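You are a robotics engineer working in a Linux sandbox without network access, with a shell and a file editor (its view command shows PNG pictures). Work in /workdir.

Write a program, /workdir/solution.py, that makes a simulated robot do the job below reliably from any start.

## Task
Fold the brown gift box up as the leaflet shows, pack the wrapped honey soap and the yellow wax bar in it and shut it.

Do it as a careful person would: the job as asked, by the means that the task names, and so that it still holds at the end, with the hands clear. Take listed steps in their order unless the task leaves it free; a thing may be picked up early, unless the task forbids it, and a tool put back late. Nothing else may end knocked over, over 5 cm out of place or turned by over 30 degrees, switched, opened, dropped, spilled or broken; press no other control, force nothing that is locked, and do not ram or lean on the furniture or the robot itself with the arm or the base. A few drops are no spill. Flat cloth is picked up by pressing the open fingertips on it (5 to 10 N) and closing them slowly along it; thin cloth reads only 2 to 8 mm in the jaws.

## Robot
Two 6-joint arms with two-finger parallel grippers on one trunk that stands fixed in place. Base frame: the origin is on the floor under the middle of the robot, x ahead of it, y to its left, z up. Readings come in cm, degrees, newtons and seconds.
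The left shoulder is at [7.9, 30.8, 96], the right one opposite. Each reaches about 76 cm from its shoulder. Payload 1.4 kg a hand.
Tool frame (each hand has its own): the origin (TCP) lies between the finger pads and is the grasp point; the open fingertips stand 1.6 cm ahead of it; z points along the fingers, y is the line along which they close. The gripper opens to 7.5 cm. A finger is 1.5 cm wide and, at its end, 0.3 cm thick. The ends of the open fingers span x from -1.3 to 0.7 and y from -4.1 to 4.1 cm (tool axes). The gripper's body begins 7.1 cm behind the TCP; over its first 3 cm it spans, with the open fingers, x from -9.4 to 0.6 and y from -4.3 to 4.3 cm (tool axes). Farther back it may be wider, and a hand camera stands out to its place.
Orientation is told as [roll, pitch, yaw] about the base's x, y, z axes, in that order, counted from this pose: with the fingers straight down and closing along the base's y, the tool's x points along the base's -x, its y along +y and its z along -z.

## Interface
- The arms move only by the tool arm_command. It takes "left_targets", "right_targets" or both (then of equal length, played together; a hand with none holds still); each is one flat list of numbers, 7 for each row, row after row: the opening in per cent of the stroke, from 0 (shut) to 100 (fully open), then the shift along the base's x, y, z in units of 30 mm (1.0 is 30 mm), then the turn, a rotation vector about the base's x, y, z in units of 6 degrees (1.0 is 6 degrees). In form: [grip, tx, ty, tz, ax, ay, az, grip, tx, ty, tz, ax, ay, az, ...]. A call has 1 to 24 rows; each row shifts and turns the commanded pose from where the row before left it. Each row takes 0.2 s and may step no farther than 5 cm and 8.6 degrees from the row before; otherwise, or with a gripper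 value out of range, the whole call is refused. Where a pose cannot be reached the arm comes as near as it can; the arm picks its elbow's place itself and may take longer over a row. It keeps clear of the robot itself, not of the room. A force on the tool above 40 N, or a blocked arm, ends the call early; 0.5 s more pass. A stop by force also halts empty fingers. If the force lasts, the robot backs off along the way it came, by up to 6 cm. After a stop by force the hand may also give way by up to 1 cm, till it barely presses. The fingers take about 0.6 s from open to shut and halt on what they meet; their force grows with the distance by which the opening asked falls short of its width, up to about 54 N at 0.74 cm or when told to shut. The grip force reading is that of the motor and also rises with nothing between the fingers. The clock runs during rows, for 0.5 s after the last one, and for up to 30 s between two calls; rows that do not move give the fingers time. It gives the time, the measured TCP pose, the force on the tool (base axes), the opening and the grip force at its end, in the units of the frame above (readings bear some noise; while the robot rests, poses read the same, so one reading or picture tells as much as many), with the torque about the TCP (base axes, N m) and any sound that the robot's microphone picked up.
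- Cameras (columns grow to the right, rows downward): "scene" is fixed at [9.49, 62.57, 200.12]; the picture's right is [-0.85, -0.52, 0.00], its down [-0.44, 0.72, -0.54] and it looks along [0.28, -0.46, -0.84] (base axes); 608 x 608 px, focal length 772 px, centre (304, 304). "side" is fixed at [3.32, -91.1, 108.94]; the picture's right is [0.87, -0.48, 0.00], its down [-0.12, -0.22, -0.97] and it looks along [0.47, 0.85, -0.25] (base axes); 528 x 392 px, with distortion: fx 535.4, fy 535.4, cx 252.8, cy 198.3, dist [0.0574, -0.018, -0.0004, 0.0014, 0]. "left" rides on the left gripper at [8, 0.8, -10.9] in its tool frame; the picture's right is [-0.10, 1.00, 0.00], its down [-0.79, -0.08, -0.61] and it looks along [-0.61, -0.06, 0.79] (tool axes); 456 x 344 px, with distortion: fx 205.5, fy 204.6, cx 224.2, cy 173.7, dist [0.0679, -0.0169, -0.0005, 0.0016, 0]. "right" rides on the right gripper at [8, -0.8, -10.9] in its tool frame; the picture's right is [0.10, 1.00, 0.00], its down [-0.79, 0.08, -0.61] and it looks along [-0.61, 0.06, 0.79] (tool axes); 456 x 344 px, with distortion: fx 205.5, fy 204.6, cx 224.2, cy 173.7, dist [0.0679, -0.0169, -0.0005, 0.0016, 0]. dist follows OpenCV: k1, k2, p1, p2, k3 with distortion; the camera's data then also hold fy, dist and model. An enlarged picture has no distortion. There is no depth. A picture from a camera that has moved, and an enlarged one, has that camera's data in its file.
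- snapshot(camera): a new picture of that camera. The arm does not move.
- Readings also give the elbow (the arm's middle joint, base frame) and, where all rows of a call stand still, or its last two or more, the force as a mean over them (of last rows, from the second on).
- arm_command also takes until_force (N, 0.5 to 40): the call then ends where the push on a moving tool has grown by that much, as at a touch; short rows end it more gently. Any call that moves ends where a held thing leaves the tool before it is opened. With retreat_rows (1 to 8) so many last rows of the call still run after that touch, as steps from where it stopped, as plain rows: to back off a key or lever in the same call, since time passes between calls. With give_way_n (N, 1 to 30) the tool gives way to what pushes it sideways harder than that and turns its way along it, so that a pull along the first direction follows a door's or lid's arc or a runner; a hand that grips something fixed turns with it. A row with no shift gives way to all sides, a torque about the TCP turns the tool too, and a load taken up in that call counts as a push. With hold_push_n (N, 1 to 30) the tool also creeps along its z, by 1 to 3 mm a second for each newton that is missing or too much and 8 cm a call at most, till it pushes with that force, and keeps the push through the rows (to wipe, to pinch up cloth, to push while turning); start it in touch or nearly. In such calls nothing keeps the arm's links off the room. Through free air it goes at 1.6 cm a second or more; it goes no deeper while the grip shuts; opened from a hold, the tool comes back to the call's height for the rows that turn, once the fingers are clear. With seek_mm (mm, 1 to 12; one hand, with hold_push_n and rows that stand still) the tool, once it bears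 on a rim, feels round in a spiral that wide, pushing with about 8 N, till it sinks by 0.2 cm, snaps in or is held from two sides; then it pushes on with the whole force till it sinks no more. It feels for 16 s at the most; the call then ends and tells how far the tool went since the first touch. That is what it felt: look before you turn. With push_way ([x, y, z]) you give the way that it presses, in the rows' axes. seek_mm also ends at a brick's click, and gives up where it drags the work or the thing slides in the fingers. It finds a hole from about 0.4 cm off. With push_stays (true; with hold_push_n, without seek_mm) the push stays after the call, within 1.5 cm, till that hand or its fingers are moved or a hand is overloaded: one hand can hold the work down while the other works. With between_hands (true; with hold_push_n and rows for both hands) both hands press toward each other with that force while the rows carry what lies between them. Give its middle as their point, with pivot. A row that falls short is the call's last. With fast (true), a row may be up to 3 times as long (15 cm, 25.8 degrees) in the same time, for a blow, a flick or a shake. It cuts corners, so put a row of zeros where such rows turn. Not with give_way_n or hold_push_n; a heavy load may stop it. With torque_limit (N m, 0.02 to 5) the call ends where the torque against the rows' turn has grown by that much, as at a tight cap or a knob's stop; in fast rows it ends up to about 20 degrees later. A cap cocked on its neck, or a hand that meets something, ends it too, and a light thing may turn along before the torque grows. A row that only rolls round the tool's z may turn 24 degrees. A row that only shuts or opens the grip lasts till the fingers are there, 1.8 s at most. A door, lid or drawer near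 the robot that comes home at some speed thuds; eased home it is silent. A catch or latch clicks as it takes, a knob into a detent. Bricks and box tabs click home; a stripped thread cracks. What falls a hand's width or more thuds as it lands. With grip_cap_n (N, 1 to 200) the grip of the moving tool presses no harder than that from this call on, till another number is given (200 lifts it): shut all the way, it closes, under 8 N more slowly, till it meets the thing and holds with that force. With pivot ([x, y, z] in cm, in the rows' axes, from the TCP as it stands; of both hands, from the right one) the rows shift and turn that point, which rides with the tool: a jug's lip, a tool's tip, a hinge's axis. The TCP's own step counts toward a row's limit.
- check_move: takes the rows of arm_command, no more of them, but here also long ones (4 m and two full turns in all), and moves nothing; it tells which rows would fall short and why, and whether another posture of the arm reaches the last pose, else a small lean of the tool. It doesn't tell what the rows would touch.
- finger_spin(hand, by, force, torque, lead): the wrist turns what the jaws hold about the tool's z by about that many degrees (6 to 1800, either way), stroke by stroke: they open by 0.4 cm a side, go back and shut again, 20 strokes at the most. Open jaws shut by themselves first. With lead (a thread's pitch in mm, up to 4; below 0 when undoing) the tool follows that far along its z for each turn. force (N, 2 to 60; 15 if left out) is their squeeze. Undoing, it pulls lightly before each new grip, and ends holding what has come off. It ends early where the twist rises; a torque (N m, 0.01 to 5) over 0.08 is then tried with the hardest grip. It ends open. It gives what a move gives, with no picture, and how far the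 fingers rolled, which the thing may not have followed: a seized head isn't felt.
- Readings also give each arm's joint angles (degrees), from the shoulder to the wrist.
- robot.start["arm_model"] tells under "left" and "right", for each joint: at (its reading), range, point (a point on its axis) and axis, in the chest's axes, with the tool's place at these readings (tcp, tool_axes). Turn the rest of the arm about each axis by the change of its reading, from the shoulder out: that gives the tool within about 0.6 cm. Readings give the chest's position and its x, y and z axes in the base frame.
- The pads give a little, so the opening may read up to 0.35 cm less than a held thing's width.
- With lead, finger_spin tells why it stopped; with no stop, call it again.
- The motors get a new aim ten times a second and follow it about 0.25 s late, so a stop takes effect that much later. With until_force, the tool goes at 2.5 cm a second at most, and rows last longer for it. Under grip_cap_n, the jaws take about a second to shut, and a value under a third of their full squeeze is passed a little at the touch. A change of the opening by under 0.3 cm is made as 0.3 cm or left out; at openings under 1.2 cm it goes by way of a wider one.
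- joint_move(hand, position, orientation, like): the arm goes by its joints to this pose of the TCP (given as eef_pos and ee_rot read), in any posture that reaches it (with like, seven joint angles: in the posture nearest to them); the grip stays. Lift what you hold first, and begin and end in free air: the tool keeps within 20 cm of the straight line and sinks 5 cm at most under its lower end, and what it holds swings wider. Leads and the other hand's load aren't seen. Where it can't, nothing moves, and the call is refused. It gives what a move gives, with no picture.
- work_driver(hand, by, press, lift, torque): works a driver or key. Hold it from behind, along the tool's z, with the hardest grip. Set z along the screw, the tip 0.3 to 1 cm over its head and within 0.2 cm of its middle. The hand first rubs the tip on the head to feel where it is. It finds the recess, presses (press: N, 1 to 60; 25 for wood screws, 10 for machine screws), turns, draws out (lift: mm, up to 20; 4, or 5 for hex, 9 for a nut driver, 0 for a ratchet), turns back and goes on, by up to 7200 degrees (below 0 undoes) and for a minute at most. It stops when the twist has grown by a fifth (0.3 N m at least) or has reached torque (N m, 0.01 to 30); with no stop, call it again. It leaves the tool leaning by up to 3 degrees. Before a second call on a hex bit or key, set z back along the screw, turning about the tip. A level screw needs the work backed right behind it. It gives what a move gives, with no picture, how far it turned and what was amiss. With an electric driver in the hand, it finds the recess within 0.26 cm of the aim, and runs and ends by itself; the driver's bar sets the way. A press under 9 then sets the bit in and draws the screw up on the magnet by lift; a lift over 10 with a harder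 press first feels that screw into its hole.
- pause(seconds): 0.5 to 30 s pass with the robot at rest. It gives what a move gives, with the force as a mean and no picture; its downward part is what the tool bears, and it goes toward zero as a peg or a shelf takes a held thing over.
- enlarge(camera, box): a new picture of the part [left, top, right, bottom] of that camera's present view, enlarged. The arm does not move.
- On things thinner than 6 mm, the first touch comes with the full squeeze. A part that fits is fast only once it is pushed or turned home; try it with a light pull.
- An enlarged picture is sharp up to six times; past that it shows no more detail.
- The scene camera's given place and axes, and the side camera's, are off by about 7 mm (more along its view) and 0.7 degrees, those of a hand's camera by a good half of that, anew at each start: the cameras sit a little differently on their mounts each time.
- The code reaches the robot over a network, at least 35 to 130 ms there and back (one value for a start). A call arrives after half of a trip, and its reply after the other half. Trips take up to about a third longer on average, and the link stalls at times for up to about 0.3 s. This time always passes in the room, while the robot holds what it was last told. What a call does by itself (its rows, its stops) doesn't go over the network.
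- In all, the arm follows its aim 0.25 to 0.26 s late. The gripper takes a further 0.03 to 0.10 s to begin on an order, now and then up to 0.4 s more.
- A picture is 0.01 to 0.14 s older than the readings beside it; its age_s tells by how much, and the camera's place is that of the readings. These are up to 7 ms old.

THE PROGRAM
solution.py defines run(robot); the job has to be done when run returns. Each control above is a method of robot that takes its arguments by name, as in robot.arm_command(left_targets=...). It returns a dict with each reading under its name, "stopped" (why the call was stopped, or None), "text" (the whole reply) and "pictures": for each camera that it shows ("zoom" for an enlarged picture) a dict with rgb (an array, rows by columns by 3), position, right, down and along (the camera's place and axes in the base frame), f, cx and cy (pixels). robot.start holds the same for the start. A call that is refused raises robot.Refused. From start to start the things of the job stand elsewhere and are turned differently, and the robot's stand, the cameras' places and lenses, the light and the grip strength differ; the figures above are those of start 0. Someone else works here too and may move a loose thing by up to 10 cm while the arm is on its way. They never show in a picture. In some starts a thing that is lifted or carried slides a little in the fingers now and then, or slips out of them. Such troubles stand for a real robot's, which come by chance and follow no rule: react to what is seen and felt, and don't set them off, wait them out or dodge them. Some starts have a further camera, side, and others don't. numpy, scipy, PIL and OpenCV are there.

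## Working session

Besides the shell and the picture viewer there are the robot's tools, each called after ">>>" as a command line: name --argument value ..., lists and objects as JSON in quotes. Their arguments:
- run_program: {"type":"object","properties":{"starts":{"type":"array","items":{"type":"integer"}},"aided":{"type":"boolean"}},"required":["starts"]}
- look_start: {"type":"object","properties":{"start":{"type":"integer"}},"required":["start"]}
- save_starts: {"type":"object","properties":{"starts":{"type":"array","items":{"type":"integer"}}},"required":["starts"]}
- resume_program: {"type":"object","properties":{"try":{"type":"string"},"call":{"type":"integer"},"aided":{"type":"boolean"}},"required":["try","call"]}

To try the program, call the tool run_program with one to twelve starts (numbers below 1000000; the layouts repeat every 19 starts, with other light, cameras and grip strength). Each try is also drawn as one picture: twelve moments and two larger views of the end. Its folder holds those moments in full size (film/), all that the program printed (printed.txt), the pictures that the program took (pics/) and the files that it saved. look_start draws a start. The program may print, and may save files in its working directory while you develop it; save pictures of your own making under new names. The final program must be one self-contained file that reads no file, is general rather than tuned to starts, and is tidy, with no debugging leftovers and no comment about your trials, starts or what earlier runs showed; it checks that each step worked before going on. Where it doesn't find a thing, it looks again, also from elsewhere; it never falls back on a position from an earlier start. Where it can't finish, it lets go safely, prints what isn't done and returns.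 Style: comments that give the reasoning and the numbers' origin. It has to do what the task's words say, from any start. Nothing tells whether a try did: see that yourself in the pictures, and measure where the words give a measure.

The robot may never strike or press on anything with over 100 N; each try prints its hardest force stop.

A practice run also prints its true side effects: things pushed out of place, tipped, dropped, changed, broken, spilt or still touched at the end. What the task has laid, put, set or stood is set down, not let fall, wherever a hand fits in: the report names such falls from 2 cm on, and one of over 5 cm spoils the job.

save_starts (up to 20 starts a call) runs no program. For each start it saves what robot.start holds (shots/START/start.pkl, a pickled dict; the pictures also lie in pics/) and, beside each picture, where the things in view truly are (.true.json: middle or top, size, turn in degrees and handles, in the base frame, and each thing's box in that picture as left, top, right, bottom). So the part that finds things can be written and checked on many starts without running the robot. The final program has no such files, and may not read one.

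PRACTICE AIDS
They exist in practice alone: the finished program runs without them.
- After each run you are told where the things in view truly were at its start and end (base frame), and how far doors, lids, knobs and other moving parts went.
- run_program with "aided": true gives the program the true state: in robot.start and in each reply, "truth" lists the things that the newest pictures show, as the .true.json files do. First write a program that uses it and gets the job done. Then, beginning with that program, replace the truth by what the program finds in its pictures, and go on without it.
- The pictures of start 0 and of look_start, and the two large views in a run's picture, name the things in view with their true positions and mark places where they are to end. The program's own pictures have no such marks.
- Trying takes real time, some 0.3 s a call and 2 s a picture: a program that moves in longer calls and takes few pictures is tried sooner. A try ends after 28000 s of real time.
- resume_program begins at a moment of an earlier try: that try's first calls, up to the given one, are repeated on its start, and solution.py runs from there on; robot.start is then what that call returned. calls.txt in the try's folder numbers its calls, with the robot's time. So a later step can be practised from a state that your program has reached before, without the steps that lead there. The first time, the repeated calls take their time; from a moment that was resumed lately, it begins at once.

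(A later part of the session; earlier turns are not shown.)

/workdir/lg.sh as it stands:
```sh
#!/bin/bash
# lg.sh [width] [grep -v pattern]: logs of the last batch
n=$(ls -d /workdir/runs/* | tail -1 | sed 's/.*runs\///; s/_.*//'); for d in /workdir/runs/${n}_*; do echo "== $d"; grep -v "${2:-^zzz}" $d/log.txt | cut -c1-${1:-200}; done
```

>>> run_program --starts '[0,4,6]' --aided true

```text
start 0: the program ran to its end; ended at 190 s after 147 calls; force stops 0; side effects: none; picture: runs/067_start0/film.png
truly, at the start (base frame, cm): brown gift box middle [43.5, -10.7, 74.1], turned -52.0 degrees; wrapped honey soap middle [69.2, 17.1, 75.0], turned -170.0 degrees; brown gift box inside top [43.8, -10.4, 74.3], turned -52.0 degrees; yellow wax bar middle [55.1, -43.3, 74.8], turned -160.0 degrees; brown gift box left inner wall middle [31.7, 4.7, 74.1], turned to 0.0 degrees (shut 90.0, open 0.0); brown gift box right front ear middle [43.8, -24.8, 74.1], turned to -0.0 degrees (shut 90.0, open 0.0); brown gift box left wall top middle [33.8, 2.0, 74.1], turned to 0.0 degrees (shut 90.0, open 0.0); brown gift box left lid wing middle [50.6, 8.0, 74.1], turned to 0.0 degrees (shut 90.0, open 0.0)
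truly, at the end (base frame, cm): brown gift box middle [33.8, 0.5, 74.2], turned 4.0 degrees; wrapped honey soap middle [39.9, 39.0, 75.0], turned 180.0 degrees; brown gift box inside top [33.8, 0.9, 74.3], turned 4.0 degrees; yellow wax bar middle [55.1, -43.3, 74.8], turned -160.0 degrees; brown gift box tuck flap middle [31.9, 25.4, 74.1], turned to 0.0 degrees (shut 90.0, open 0.0); brown gift box lid middle [32.5, 17.4, 74.2], turned to -0.0 degrees (shut 90.0, open 0.0); brown gift box right lid wing middle [43.0, 18.2, 74.2], turned to 0.2 degrees (shut 90.0, open 0.0); brown gift box left lid wing middle [22.0, 16.6, 74.2], turned to 0.2 degrees (shut 90.0, open 0.0); brown gift box back wall middle [33.2, 9.0, 74.2], turned to -0.0 degrees (shut 90.0, open 0.0); brown gift box front wall middle [34.5, -8.0, 74.1], turned to 0.0 degrees (shut 90.0, open 0.0); brown gift box right back ear middle [44.5, 9.8, 74.2], turned to 0.2 degrees (shut 90.0, open 0.0); brown gift box left front ear middle [23.2, -8.8, 74.2], turned to 0.1 degrees (shut 90.0, open 0.0); brown gift box left back ear middle [21.8, 8.0, 74.2], turned to 0.2 degrees (shut 90.0, open 0.0); brown gift box right front ear middle [45.8, -7.0, 74.1], turned to -0.0 degrees (shut 90.0, open 0.0); brown gift box right outer wall middle [46.3, 1.5, 74.2], turned to 0.0 degrees (shut 90.0, open 0.0); brown gift box left outer wall middle [21.4, -0.5, 74.1], turned to -0.5 degrees (shut 90.0, open 0.0)
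truly, parts that move: brown gift box left inner wall turns from 90 (shut) to 0 (open) degrees: 0 at the start, 0 to 0 on the way, 0 at the end; brown gift box right front ear turns from 90 (shut) to 0 (open) degrees: -0 at the start, -0 to -0 on the way, -0 at the end; brown gift box left wall top turns from 90 (shut) to 0 (open) degrees: 0 at the start, 0 to 0 on the way, -0 at the end; brown gift box left lid wing turns from 90 (shut) to 0 (open) degrees: 0 at the start, 0 to 0.2 on the way, 0.2 at the end; brown gift box left back ear turns from 90 (shut) to 0 (open) degrees: 0 at the start, 0 to 0.2 on the way, 0.2 at the end; brown gift box left outer wall turns from 90 (shut) to 0 (open) degrees: -0 at the start, -0.5 to -0 on the way, -0.5 at the end; brown gift box front wall turns from 90 (shut) to 0 (open) degrees: 0 at the start, 0 to 0 on the way, 0 at the end; brown gift box right wall top turns from 90 (shut) to 0 (open) degrees: 0 at the start, 0 to 0 on the way, 0 at the end

start 4: the program ran to its end; ended at 180 s after 157 calls; force stops 0; side effects: none; picture: runs/067_start4/film.png
truly, at the start (base frame, cm): brown gift box middle [31.4, -1.7, 74.1], turned -27.0 degrees; wrapped honey soap middle [25.0, 23.5, 75.0], turned 52.0 degrees; brown gift box inside top [31.6, -1.3, 74.3], turned -27.0 degrees; yellow wax bar middle [23.0, -34.6, 74.8], turned 115.0 degrees; brown gift box back wall middle [35.2, 6.0, 74.1], turned to -0.0 degrees (shut 90.0, open 0.0); brown gift box left back ear middle [25.0, 10.9, 74.1], turned to 0.0 degrees (shut 90.0, open 0.0); brown gift box left lid wing middle [29.6, 18.2, 74.1], turned to 0.0 degrees (shut 90.0, open 0.0); brown gift box lid middle [39.0, 13.5, 74.1], turned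 to -0.0 degrees (shut 90.0, open 0.0); brown gift box left outer wall middle [20.2, 3.9, 74.1], turned to -0.0 degrees (shut 90.0, open 0.0); brown gift box tuck flap middle [42.6, 20.7, 74.1], turned to -0.0 degrees (shut 90.0, open 0.0); brown gift box left wall top middle [17.1, 5.5, 74.1], turned to -0.0 degrees (shut 90.0, open 0.0); brown gift box right front ear middle [37.8, -14.3, 74.1], turned to -0.0 degrees (shut 90.0, open 0.0); brown gift box right lid wing middle [48.4, 8.8, 74.1], turned to 0.0 degrees (shut 90.0, open 0.0); brown gift box right back ear middle [45.3, 0.8, 74.1], turned to 0.0 degrees (shut 90.0, open 0.0); brown gift box left inner wall middle [14.0, 7.0, 74.1], turned to 0.0 degrees (shut 90.0, open 0.0); brown gift box front wall middle [27.6, -9.3, 74.1], turned to 0.0 degrees (shut 90.0, open 0.0)
truly, at the end (base frame, cm): brown gift box middle [33.2, -0.4, 74.2], turned 4.0 degrees; wrapped honey soap middle [40.4, 38.4, 75.0], turned -1.0 degrees; brown gift box inside top [33.2, 0.0, 74.3], turned 4.0 degrees; yellow wax bar middle [40.1, -39.4, 74.8], turned 179.0 degrees; brown gift box tuck flap middle [31.5, 24.5, 74.2], turned to 0.0 degrees (shut 90.0, open 0.0); brown gift box lid middle [32.0, 16.5, 74.2], turned to -0.0 degrees (shut 90.0, open 0.0); brown gift box right lid wing middle [42.5, 17.3, 74.2], turned to 0.2 degrees (shut 90.0, open 0.0); brown gift box left lid wing middle [21.5, 15.8, 74.2], turned to 0.3 degrees (shut 90.0, open 0.0); brown gift box back wall middle [32.6, 8.1, 74.2], turned to -0.0 degrees (shut 90.0, open 0.0); brown gift box front wall middle [33.8, -8.9, 74.2], turned to 0.0 degrees (shut 90.0, open 0.0); brown gift box right back ear middle [44.0, 8.8, 74.2], turned to 0.2 degrees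 (shut 90.0, open 0.0); brown gift box left front ear middle [22.5, -9.6, 74.2], turned to 0.1 degrees (shut 90.0, open 0.0); leaflet middle [66.9, -24.8, 87.3], turned -80.0 degrees; brown gift box right front ear middle [45.2, -8.0, 74.2], turned to 0.3 degrees (shut 90.0, open 0.0); brown gift box left back ear middle [21.3, 7.2, 74.2], turned to 0.2 degrees (shut 90.0, open 0.0); brown gift box right outer wall middle [45.7, 0.5, 74.2], turned to 0.0 degrees (shut 90.0, open 0.0)
truly, parts that move: brown gift box back wall turns from 90 (shut) to 0 (open) degrees: -0 at the start, -0 to -0 on the way, -0 at the end; brown gift box left back ear turns from 90 (shut) to 0 (open) degrees: 0 at the start, 0 to 0.2 on the way, 0.2 at the end; brown gift box left lid wing turns from 90 (shut) to 0 (open) degrees: 0 at the start, 0 to 0.3 on the way, 0.3 at the end; brown gift box lid turns from 90 (shut) to 0 (open) degrees: -0 at the start, -0 to -0 on the way, -0 at the end; brown gift box left outer wall turns from 90 (shut) to 0 (open) degrees: -0 at the start, -0 to -0 on the way, 0 at the end; brown gift box tuck flap turns from 90 (shut) to 0 (open) degrees: -0 at the start, -0 to -0 on the way, 0 at the end; brown gift box left wall top turns from 90 (shut) to 0 (open) degrees: -0 at the start, -0 to -0 on the way, 0 at the end; brown gift box right front ear turns from 90 (shut) to 0 (open) degrees: -0 at the start, -0 to 0.3 on the way, 0.3 at the end

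start 6: the program ran to its end; ended at 80 s after 72 calls; force stops 0; side effects: none; picture: runs/067_start6/film.png
truly, at the start (base frame, cm): brown gift box middle [39.5, 9.1, 74.1], turned -88.0 degrees; wrapped honey soap middle [51.4, 29.1, 75.0], turned -164.0 degrees; brown gift box inside top [39.9, 9.1, 74.3], turned -88.0 degrees; yellow wax bar middle [60.0, -10.8, 74.8], turned -43.0 degrees; brown gift box left wall top middle [39.0, 25.1, 74.1], turned to 0.0 degrees (shut 90.0, open 0.0); brown gift box left outer wall middle [39.1, 21.6, 74.1], turned to -0.0 degrees (shut 90.0, open 0.0); brown gift box left inner wall middle [38.9, 28.5, 74.1], turned to 0.0 degrees (shut 90.0, open 0.0); brown gift box left front ear middle [30.7, 20.2, 74.1], turned to -0.0 degrees (shut 90.0, open 0.0); brown gift box left back ear middle [47.5, 20.7, 74.1], turned to 0.0 degrees (shut 90.0, open 0.0); brown gift box front wall middle [30.9, 8.8, 74.1], turned to 0.0 degrees (shut 90.0, open 0.0); brown gift box back wall middle [48.0, 9.4, 74.1], turned to -0.0 degrees (shut 90.0, open 0.0); brown gift box left lid wing middle [56.1, 20.1, 74.1], turned to 0.0 degrees (shut 90.0, open 0.0); brown gift box lid middle [56.4, 9.6, 74.1], turned to -0.0 degrees (shut 90.0, open 0.0); brown gift box right front ear middle [31.4, -2.5, 74.1], turned to -0.0 degrees (shut 90.0, open 0.0); brown gift box right outer wall middle [39.8, -3.4, 74.1], turned to -0.0 degrees (shut 90.0, open 0.0); brown gift box right back ear middle [48.2, -2.0, 74.1], turned to 0.0 degrees (shut 90.0, open 0.0)
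truly, at the end (base frame, cm): brown gift box middle [39.5, 9.1, 74.1], turned -88.0 degrees; wrapped honey soap middle [39.2, 39.0, 75.0], turned -180.0 degrees; brown gift box inside top [39.9, 9.1, 74.3], turned -88.0 degrees; yellow wax bar middle [60.0, -10.8, 74.8], turned -43.0 degrees; brown gift box right lid wing middle [56.7, -0.9, 74.1], turned to 0.0 degrees (shut 90.0, open 0.0); brown gift box right back ear middle [48.2, -2.0, 74.1], turned to 0.0 degrees (shut 90.0, open 0.0); brown gift box right inner wall middle [40.0, -10.3, 74.1], turned to 0.0 degrees (shut 90.0, open 0.0); brown gift box lid middle [56.4, 9.6, 74.1], turned to -0.0 degrees (shut 90.0, open 0.0); brown gift box right wall top middle [39.9, -6.9, 74.1], turned to 0.0 degrees (shut 90.0, open 0.0); brown gift box tuck flap middle [64.4, 9.9, 74.1], turned to -0.0 degrees (shut 90.0, open 0.0); brown gift box left inner wall middle [38.9, 28.5, 74.1], turned to 0.0 degrees (shut 90.0, open 0.0); brown gift box right outer wall middle [39.8, -3.4, 74.1], turned to -0.0 degrees (shut 90.0, open 0.0); brown gift box left wall top middle [39.0, 25.1, 74.1], turned to 0.0 degrees (shut 90.0, open 0.0); brown gift box back wall middle [48.0, 9.4, 74.1], turned to -0.0 degrees (shut 90.0, open 0.0); leaflet middle [77.8, 7.1, 87.3], turned -92.0 degrees; brown gift box left outer wall middle [39.1, 21.6, 74.1], turned to -0.0 degrees (shut 90.0, open 0.0)
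truly, parts that move: brown gift box left wall top turns from 90 (shut) to 0 (open) degrees: 0 at the start, 0 to 0 on the way, 0 at the end; brown gift box left outer wall turns from 90 (shut) to 0 (open) degrees: -0 at the start, -0 to -0 on the way, -0 at the end; brown gift box left inner wall turns from 90 (shut) to 0 (open) degrees: 0 at the start, 0 to 0 on the way, 0 at the end; brown gift box left front ear turns from 90 (shut) to 0 (open) degrees: -0 at the start, -0 to -0 on the way, -0 at the end; brown gift box left back ear turns from 90 (shut) to 0 (open) degrees: 0 at the start, 0 to 0 on the way, 0 at the end; brown gift box front wall turns from 90 (shut) to 0 (open) degrees: 0 at the start, 0 to 0 on the way, 0 at the end; brown gift box back wall turns from 90 (shut) to 0 (open) degrees: -0 at the start, -0 to -0 on the way, -0 at the end; brown gift box left lid wing turns from 90 (shut) to 0 (open) degrees: 0 at the start, 0 to 0 on the way, 0 at the end
```

```bash
cd /workdir && ./lg.sh 160
```

```text
== /workdir/runs/067_start0
fit1 c25 s q0.92/287 box 42.1 -12.3 -53 (err -1.4 -1.6 -1)
fit2 c25 l q0.89/201 box 43.3 -11.6 -53 (err -0.2 -0.9 -1)
tips left -1.5 -2.1 0.2 -1.3 5.05
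fit14 c49 r q0.09/222 box 42.7 -11.7 -53 (err -0.8 -1.0 -1)
fit15 c49 r q0.04/230 box 45.6 -10.5 -50 (err 2.1 0.2 2)
fit16 c49 r q0.03/231 box 45.2 -11.2 -50 (err 1.7 -0.5 2)
fit17 c49 r q0.16/152 box 43.3 -11.4 -53 (err -0.2 -0.7 -1)
fit18 c49 r q0.21/131 box 41.6 -12.9 -52 (err -1.9 -2.2 0)
fit19 c49 r q0.21/127 box 46.8 -9.9 78 (err 3.3 0.8 130)
tips right -0.6 0.2 1.9 0.2 3.40
bar30 c51 soap ssl q0.83 at 69.8 17.0 1.0 8 (err 0.6 -0.1 0.0 -2)
bar31 c51 wax  srr q0.99 at 55.9 -43.9 0.8 19 (err 0.8 -0.6 0.0 -1)
places 34.5 0.0 5.00 38.0 0.0
bar32 c57 soap l q0.91 at 59.3 19.5 1.0 8 (err 0.3 0.1 0.0 -2)
bar33 c61 soap l q0.88 at 59.3 19.3 1.0 11 (err 0.3 -0.1 0.0 1)
bar34 c73 soap l q0.89 at 40.3 39.1 1.0 -1 (err 0.4 0.1 0.0 -1)
fit35 c79 lrs q0.94/687 box 44.2 -11.0 -52 (err 0.7 -0.3 -0)
stroke 54.9 3.0 28.5 16.5 44.5 -25.0 46.5 -7.3 to 34.5 0.0 5.00
fit36 c88 lrs q0.76/458 box 35.9 0.7 -0 (err 0.5 -0.2 -0)
stroke 40.0 25.6 36.3 25.3 47.2 -7.7 46.5 -7.3 to 34.5 0.0 5.00
fit37 c96 lrs q0.82/329 box 34.4 0.2 5 (err 0.6 -0.3 1)
fit38 c121 s q0.69/158 box 34.3 0.2 5 (err 0.5 -0.3 1)
fit41 c121 l q0.60/146 box 34.3 0.2 5 (err 0.5 -0.3 1)
fit46 c121 l q0.74/176 box 34.3 0.2 5 (err 0.5 -0.3 1)
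fit48 c121 l q0.58/115 box 34.3 0.3 5 (err 0.5 -0.2 1)
fit49 c121 l q0.57/115 box 34.1 0.4 4 (err 0.3 -0.1 0)
fit50 c121 l q0.20/153 box 22.2 5.0 -47 (err -11.6 4.5 -51)
tips left -0.9 -0.6 0.6 -0.1 2.34
fit52 c145 s q0.68/155 box 34.3 0.2 5 (err 0.5 -0.3 1)
fit53 c145 r q0.61/193 box 34.3 0.2 5 (err 0.5 -0.3 1)
fit55 c145 r q0.77/115 box 34.3 0.2 5 (err 0.5 -0.3 1)
fit59 c145 r q0.61/239 box 34.3 0.2 5 (err 0.5 -0.3 1)
fit60 c145 r q0.71/208 box 34.3 0.2 5 (err 0.5 -0.3 1)
fit62 c145 r q0.73/44 box 34.3 0.2 5 (err 0.5 -0.3 1)
tips right -0.7 -0.1 1.2 -0.4 3.05
fit64 c147 s q0.69/157 box 34.3 0.2 5 (err 0.5 -0.3 1)
Traceback (most recent call last):
  File "solution.py", line 1446, in run
    try: f(robot)
         ~^^^^^^^
  File "solution.py", line 1466, in run
    mark(job,'A')
    ~~~~^^^^^^^^^
  File "solution.py", line 1438, in mark
    with open('state_%s.pkl'%name,'wb') as f: _P(f).dump((job,DEV.n,DEV.k,DEV.truth))
                                              ~~~~~~~~~~^^^^^^^^^^^^^^^^^^^^^^^^^^^^^
_pickle.PicklingError: Can't pickle <function soap_like at 0x7f64994f67a0>: import of module '<run_path>' failed

END calls 147 cpu 10
== /workdir/runs/067_start4
fit1 c25 s q0.21/168 box 42.0 -2.5 19 (err 10.6 -0.8 46)
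fit2 c25 l q0.91/150 box 30.2 -1.3 -29 (err -1.2 0.4 -2)
fit4 c25 l q0.93/122 box 30.6 -2.1 -26 (err -0.8 -0.4 1)
fit11 c25 l q0.71/75 box 30.5 -1.9 -27 (err -0.9 -0.2 0)
tips left -0.6 1.2 2.8 -0.2 6.35
fit13 c49 s q0.88/146 box 31.3 -1.0 -26 (err -0.1 0.7 1)
fit23 c49 r q0.75/60 box 31.2 -1.1 -26 (err -0.2 0.6 1)
tips right -0.4 -1.2 0.9 -0.8 1.66
bar26 c51 soap llr q0.82 at 24.6 24.3 1.0 53 (err -0.4 0.8 0.0 1)
bar27 c51 wax  ssr q0.98 at 22.9 -34.5 0.8 116 (err -0.1 0.1 0.0 1)
places 33.0 0.0 5.00 37.0 0.0
bar28 c55 soap l q0.93 at 24.6 24.1 1.0 53 (err -0.4 0.6 0.0 1)
bar29 c67 soap l q0.97 at 40.1 39.2 1.0 -0 (err -0.3 0.8 0.0 1)
bar30 c73 wax  r q1.00 at 23.1 -34.5 0.8 116 (err 0.1 0.1 0.0 1)
bar31 c85 wax  r q1.00 at 40.2 -39.0 0.8 -1 (err 0.1 0.4 0.0 -0)
fit32 c90 lrs q0.90/550 box 31.2 -1.1 -26 (err -0.2 0.6 1)
stroke 45.9 19.5 34.8 25.3 32.0 -10.9 38.7 -8.0 to 33.0 0.0 5.00
fit33 c98 lrs q0.93/323 box 32.8 0.0 -0 (err -0.2 0.5 1)
stroke 36.9 25.0 34.8 25.3 27.7 -8.4 28.8 -8.9 to 33.0 0.0 5.00
fit34 c106 lrs q0.92/381 box 33.1 0.1 4 (err -0.1 0.5 0)
tips left -0.4 -0.7 0.8 -0.5 2.22
fit57 c155 r q0.56/48 box 33.1 0.2 4 (err -0.1 0.6 0)
tips right -0.3 -0.4 0.7 -0.3 1.11
Traceback (most recent call last):
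  File "solution.py", line 1446, in run
    try: f(robot)
         ~^^^^^^^
  File "solution.py", line 1466, in run
    mark(job,'A')
    ~~~~^^^^^^^^^
  File "solution.py", line 1438, in mark
    with open('state_%s.pkl'%name,'wb') as f: _P(f).dump((job,DEV.n,DEV.k,DEV.truth))
                                              ~~~~~~~~~~^^^^^^^^^^^^^^^^^^^^^^^^^^^^^
_pickle.PicklingError: Can't pickle <function soap_like at 0x7f843b6527a0>: import of module '<run_path>' failed

END calls 157 cpu 9
== /workdir/runs/067_start6
fit1 c25 s q0.89/46 box 39.0 9.6 -88 (err -0.5 0.5 -0)
fit2 c25 l q0.69/184 box 39.3 8.5 -90 (err -0.2 -0.6 -2)
fit3 c25 l q0.85/150 box 40.2 9.4 -88 (err 0.7 0.3 -0)
tips left -0.5 0.5 0.9 0.1 1.17
tips right -1.8 0.3 1.1 0.2 4.38
bar26 c51 soap lll q0.87 at 51.9 29.3 1.0 16 (err 0.5 0.2 0.0 0)
bar27 c51 wax  rrl q0.99 at 60.6 -10.8 0.8 137 (err 0.6 -0.0 0.0 0)
places 33.0 0.0 5.00 38.0 0.0
bar28 c54 soap l q0.92 at 52.1 29.5 1.0 16 (err 0.7 0.4 0.0 0)
bar29 c66 soap l q0.91 at 39.9 39.4 1.0 1 (err 0.7 0.4 0.0 1)
bar30 c71 wax  r q0.90 at 59.0 -10.6 0.8 137 (err -1.0 0.2 0.0 -0)
^^^^^
  File "solution.py", line 1381, in arrange
    set_aside(job, bar)
    ~~~~~~~~~^^^^^^^^^^
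  File "solution.py", line 1345, in set_aside
    held = pick_up(job, bar, (12, 0, 24, 32, 37, -15), onward)
  File "solution.py", line 1294, in pick_up
    hands.travel(arm, To(blend(arm.aim.pose, shifted(hover, 8 * Z), 0.7), OPEN, ZERO, TIP), hover)
    ~~~~~~~~~~~~^^^^^^^^^^^^^^^^^^^^^^^^^^^^^^^^^^^^^^^^^^^^^^^^^^^^^^^^^^^^^^^^^^^^^^^^^^^^^^^^^^
  File "solution.py", line 513, in travel
    self.move(arm, *waypoints, step=step)
    ~~~~~~~~~^^^^^^^^^^^^^^^^^^^^^^^^^^^^
  File "solution.py", line 446, in move
    plans = {arm: arm.plan(waypoints, step, turn)}
                  ~~~~~~~~^^^^^^^^^^^^^^^^^^^^^^^
  File "solution.py", line 402, in plan
    raise Trouble(f"the {self.name} hand cannot reach {np.round(now[:3, 3])}")
<run_path>.Trouble: the right hand cannot reach [ 59. -10.  88.]

END calls 72 cpu 5
```

```bash
cd /workdir && for f in 24 26 30 31 32 33 34; do echo "# e$f"; cat exp/e$f.py | cut -c1-260 | head -14; done; grep -h "ear\|set\|right\|click\|hard\|die\|raised\|down\|off" runs/057*/log.txt | cut -c1-170 | head -40
```

```text
# e24
def run(robot):
    b=restore(robot,'034_start15/state_A.pkl'); K,F=b.L,b.R
    try:
        front_wall(b,F,K); sense(b,F.h); b.mark('front')
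        back_wall(b,K,F); b.peek('end'); sense(b); b.mark('back')
    finally: b.save()
# e26
def run(robot):
    b=restore(robot,'034_start15/state_A.pkl'); K,F=b.L,b.R
    try:
        back_wall(b,K,F); sense(b); b.mark('back')
        front_wall(b,F,K); b.peek('end'); sense(b); b.mark('front')
    finally: b.save()
# e30
def roll_side(b,a,o,back=18):
    c,name=side_frame(b,a); t=-3.2
    P=lambda e,w,lean=50,g=0:c.pose(e,w,lean,t,-g,back=back*(50-lean)/50)
    b.move(a,[To(P(16,12),0,O3,TIP),P(15,5,58),P(*pol((0,0),32,10.5),58)],step=2)
    sweep(b,a,[To(P(*pol((0,.1),k,11)),force=1.1*c.normal(k)) for k in (55,75,90,98)],None,o)
    def roll(phi,r,lean,slack=None,g=None,f=3.5):
        e,w=pol(pol((0,6.44),min(phi-20,160),.68),phi,r); n=c.normal(phi); e+=.14*np.sin(np.radians(phi))+.3*(phi<180); w-=.14*np.cos(np.radians(phi))
        g=slack-e if g is None else g
        return To(P(e,w,lean,g),g,f*(n if phi<=200 else n[2]*Z),c.pad(-g))
    sweep(b,a,[roll(120,4.5,40,g=2),roll(140,4.5,28,g=4),roll(160,4.3,14,g=6),roll(180,4.2,4,g=6.2)],'roll',o)
    sweep(b,a,[roll(195,4.1,0,1.0),roll(210,4,0,.6),roll(225,3.8,0,.3),roll(240,3.6,0,.14),roll(255,3.4,0,.14)],'die',o,each=1)
    b.mark('die')
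    b.move(a,[To(P(-.82,3.3,0,.96),0,O3,c.pad(-.96))]+[To()]*5,grip_cap_n=30); cam(b,'click',a,also=o); b.peek('cl',(9,0,5),14); b.mark('click')
    b.move(a,[To()]*4,grip_cap_n=10); cam(b,'soft',a)
# e31
def run(robot):
    b=restore(robot,'053_start15/state_click.pkl'); a=b.R; o=b.L
    try:
        c,name=side_frame(b,a); t=-3.2
        P=lambda e,w,lean=50,g=0:c.pose(e,w,lean,t,-g,back=18*(50-lean)/50)
        b.move(a,[To()]*5,grip_cap_n=200); cam(b,'hard',a)
        b.move(a,[To()]*4,grip_cap_n=10); cam(b,'soft',a)
        b.move(a,[To(P(-.82,2.8,0,.96),force=-24*Z)],step=.3); cam(b,'down',a)
        b.move(a,[To(force=O3)]); b.move(a,[To()]*4,grip_cap_n=200); cam(b,'hard2',a)
        b.move(a,[To()]*4,grip_cap_n=10)
        b.move(a,[To(P(-.82,2.,0,.96),force=-24*Z)],step=.3); cam(b,'down2',a)
        b.move(a,[To(force=O3),To(gap=3),To(),To()],grip_cap_n=200); a.bias*=0; b.move(a,[P(-1.8,9,0,3)],step=1); cam(b,'off',a)
    finally: b.save()
# e32
def run(robot):
    b=restore(robot,'052_start15/state_raised.pkl')
    try:
        roll_side(b,b.R,b.L); park(b,b.R); unpinch(b,b.L); park(b,b.L); sense(b); b.mark('side1')
        raise_side(b,b.L,b.R); sense(b,'left'); roll_side(b,b.L,b.R); park(b,b.L); unpinch(b,b.R); park(b,b.R); sense(b); b.peek('end'); b.mark('tray')
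    finally: b.save()
# e33
def run(robot):
    b=restore(robot,'055_start15/state_side1.pkl')
    try:
        raise_side(b,b.L,b.R); sense(b,'left'); roll_side(b,b.L,b.R); park(b,b.L); unpinch(b,b.R); park(b,b.R); sense(b); b.mark('tray')
        pack(b,b.R,'yellow wax bar',(8.6,3.6,1.7),3.4); park(b,b.R); pack(b,b.L,'wrapped honey soap',(7.8,5.1,2.1),-3); park(b,b.L); sense(b); b.peek('end'); b.mark('packed')
    finally: b.save()
# e34
def run(robot):
    b=restore(robot,'057_start15/state_tray.pkl')
    try:
        pack(b,b.R,'yellow wax bar',(8.6,3.6,1.7),3.4); park(b,b.R); pack(b,b.L,'wrapped honey soap',(7.8,5.1,2.1),-3); park(b,b.L); sense(b); b.mark('packed')
        for a,o in ((b.R,b.L),(b.L,b.R)):
            pinch_front(b,o); b.move(o,[To(force=-12*Z)]); sense(b,o.h); wing(b,a)
            if a is b.L: b.mark('wings'); tuck(b,a)
            park(b,a); unpinch(b,o); park(b,o); sense(b)
        b.peek('flaps'); b.mark('flaps'); shut(b,b.L,b.R); park(b,b.L); park(b,b.R); b.call('pause',seconds=20); b.peek('end')
    finally: b.save()
raised l276 tip -24.6 -3.5 12.7 lag 0.3 0.3 0.3 (1) F -1 1 -0 w 0.00 | fearL=82 front=88 topL=9 | box 0.0 0.0 0.0
die l288 tip -7.3 -2.8 3.4 lag 0.0 -0.2 -0.5 (1) F -0 -1 8 w 2.05 | bearL=90 fearL=90 innerL=60 outerL=90 topL=99 | box 0.0 0.0 0.0 | other lag -0.6 0.0 0.2
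hard0 l292 tip -8.1 -2.9 3.4 lag -0.4 -0.1 -0.8 (2) F -4 -3 14 w 1.32 | innerL=98 topL=73 | box 0.0 0.0 0.0 | other lag -0.6 0.0 0.2
hard1 l296 tip -8.4 -2.9 2.3 lag -0.1 -0.1 0.3 (1) F -0 -2 3 w 0.86 | innerL=110 topL=70 | box 0.0 0.0 0.0 | other lag -0.6 0.0 0.1
  >> 298 heard: click, click
down l299 tip -8.7 -3.3 1.2 lag 0.2 0.3 1.4 (2) F 2 1 18 w 0.96 | innerL=98 topL=83 | box 0.0 0.0 0.0
off l303 tip -8.8 -3.4 8.7 lag 0.3 0.4 0.3 (1) F 1 -0 -1 w 3.04 | front=89 innerL=97 | box 0.0 0.0 0.0 tilt 1
```

```bash
cd /workdir && for f in 27 28 29; do echo "# e$f"; grep -A12 "^def run" exp/e$f.py | cut -c1-260; done; grep -A12 "^def run" runs/047*/solution.py | tail -13 | cut -c1-260;  grep -h "set[LR]\|back \|front \|PEEK\|swung\|pinch" runs/047*/log.txt | cut -c1-150 | head -20; grep -h "righted\|rset\|raised\|under" runs/05[0-2]*/log.txt | cut -c1-170
```

```text
# e27
def run(robot):
    b=restore(robot,'045_start15/state_back.pkl'); K,F=b.L,b.R
    try:
        k=Crease(b.B,(0,5.4),(0,1))
        def see(n): b.told={}; c=b.snap(None,'scene'); note(b,c); log(n,b.r['t'],b.ang['back'],b.ang['lid'],b.tb['tilt'])
        see('start')
        for s in (3,10,20): b.call('pause',seconds=s); see('wait')
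        hold(b,F,lambda w:k.pose(-8.8,w,-52),18); see('held')
        def push(top,dwell):
            sweep(b,K,[on_flap(k,a,5,50,max(0,a-75)*.4) for a in np.linspace(65,top,4)],None); see('push')
            if dwell: b.call('pause',seconds=dwell)
            K.bias*=0; b.move(K,[on_flap(k,a,5,50,max(0,a-75)*.4) for a in np.linspace(top,55,5)],step=.5); see('free'); b.call('pause',seconds=10); see('wait')
        def pull(a):
# e28
def run(robot):
    b=restore(robot,'045_start15/state_back.pkl'); K,F=b.L,b.R
    try:
        front_wall(b,F,K); park(b,F); sense(b); b.mark('front')
        swing_box(b,K,box_frame(38,0,-90)); park(b,K); sense(b); b.peek('B'); b.mark('B')
        for a,o in ((b.R,b.L),(b.L,b.R)):
            hold_floor(b,o); ear(b,a,-1,b.ang['front']); ear(b,a,1,b.ang['back']); leave_floor(b,o); sense(b); b.peek('ears'+a.h)
        b.mark('ears')
    finally: b.save()
# e29
def run(robot):
    b=restore(robot,'047_start15/state_ears.pkl')
    try:
        raise_side(b,b.R,b.L); right_back(b,b.R); sense(b); b.mark('raised'); roll_side(b,b.R,b.L); unpinch(b,b.L); park(b,b.L); park(b,b.R); sense(b); b.peek('end'); b.mark('side1')
    finally: b.save()
def run(robot):
    b=restore(robot,'045_start15/state_back.pkl'); K,F=b.L,b.R
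    try:
        front_wall(b,F,K); park(b,F); sense(b); b.mark('front')
        swing_box(b,K,box_frame(38,0,-90)); park(b,K); sense(b); b.peek('B'); b.mark('B')
        for a,o in ((b.R,b.L),(b.L,b.R)):
            hold_floor(b,o); ear(b,a,-1,b.ang['front']); ear(b,a,1,b.ang['back']); leave_floor(b,o); sense(b); b.peek('ears'+a.h)
        b.mark('ears')
    finally: b.save()
PEEK tipped 116 back=69 tuck=17 | box 0.0 0.2 0.0 tilt 11
PEEK f140 139  | box 0.1 0.1 -1.0
front r143 tip -0.5 -12.3 7.9 lag 0.5 -0.1 0.1 (1) F 0 0 -2 w 0.00 | fearL=-1 fearR=-1 front=82 | box 0.1 0.1 -1.0
MARK front call 147
pinch l149 tip 3.0 -5.5 3.0 lag -0.0 -0.4 0.5 (1) F -1 1 0 w 0.23
swung l153 tip -1.5 -2.6 3.7 lag 0.0 -0.2 0.1 (0) F 0 0 -0 w 0.23
PEEK B 159  | box 0.0 0.0 0.0
setR-1 r172 tip 17.3 -3.0 3.8 lag -0.0 0.3 0.2 (1) F -1 -1 -3 w 0.00 | fearR=84 | box 0.0 -0.1 0.0
setR+1 r182 tip 17.4 2.6 4.0 lag -0.1 0.1 0.0 (1) F -1 -0 -0 w 0.00 | bearR=85 | box 0.0 0.0 0.0
PEEK earsright 187  | box 0.0 0.0 0.0
setL-1 l200 tip -17.4 -2.6 3.7 lag 0.1 -0.1 0.3 (1) F 0 0 -1 w 0.00 | bearL=-1 fearL=75 | box 0.0 0.0 0.0
setL+1 l210 tip -17.3 2.6 3.6 lag -0.1 0.1 0.4 (0) F 1 -1 -0 w 0.00 | bearL=83 | box 0.0 0.0 0.0
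PEEK earsleft 215  | box 0.0 0.0 0.0
under r222 tip 21.1 -3.0 0.6 lag -0.5 -0.2 0.3 (1) F 3 1 -1 w 0.00 | front=78 outerR=3 | box -1.3 -0.3 1.0 tilt 7
righted r220 tip 12.1 5.4 12.4 lag 0.0 0.1 0.1 (0) F 2 2 -1 w 0.00 | back=92 front=87 wingR=2 | box 0.2 0.0 -1.0
rset r222 tip 17.2 9.2 12.1 lag 0.1 0.2 -0.1 (1) F -2 -2 -0 w 0.00 | back=83 wingR=2 | box 0.2 0.0 -1.0
under r227 tip 21.1 -3.0 0.6 lag -0.5 -0.2 0.3 (1) F 4 1 -1 w 0.00 | front=80 outerR=3 | box -1.2 -0.2 0.0 tilt 8
under r221 tip 21.1 -3.1 0.6 lag -0.5 -0.1 0.3 (1) F 4 2 -1 w 0.00 | front=82 outerR=3 topR=1 | box -1.3 -0.1 1.0 tilt 6
raised r229 tip 24.3 -3.4 12.9 lag 0.0 0.2 0.1 (0) F -1 -0 -2 w 0.00 | outerR=39 | box -0.1 0.0 0.0
righted r232 tip 12.2 5.6 12.5 lag -0.0 -0.0 -0.1 (0) F 1 3 -1 w 0.00 | back=90 lid=1 outerR=37 wingR=4 | box -0.1 0.0 0.0 tilt 1
rset r234 tip 17.3 9.3 12.2 lag 0.1 0.1 -0.1 (1) F -3 -6 1 w 0.00 | back=83 wingR=2 | box -0.1 0.0 0.0
MARK raised call 235
```

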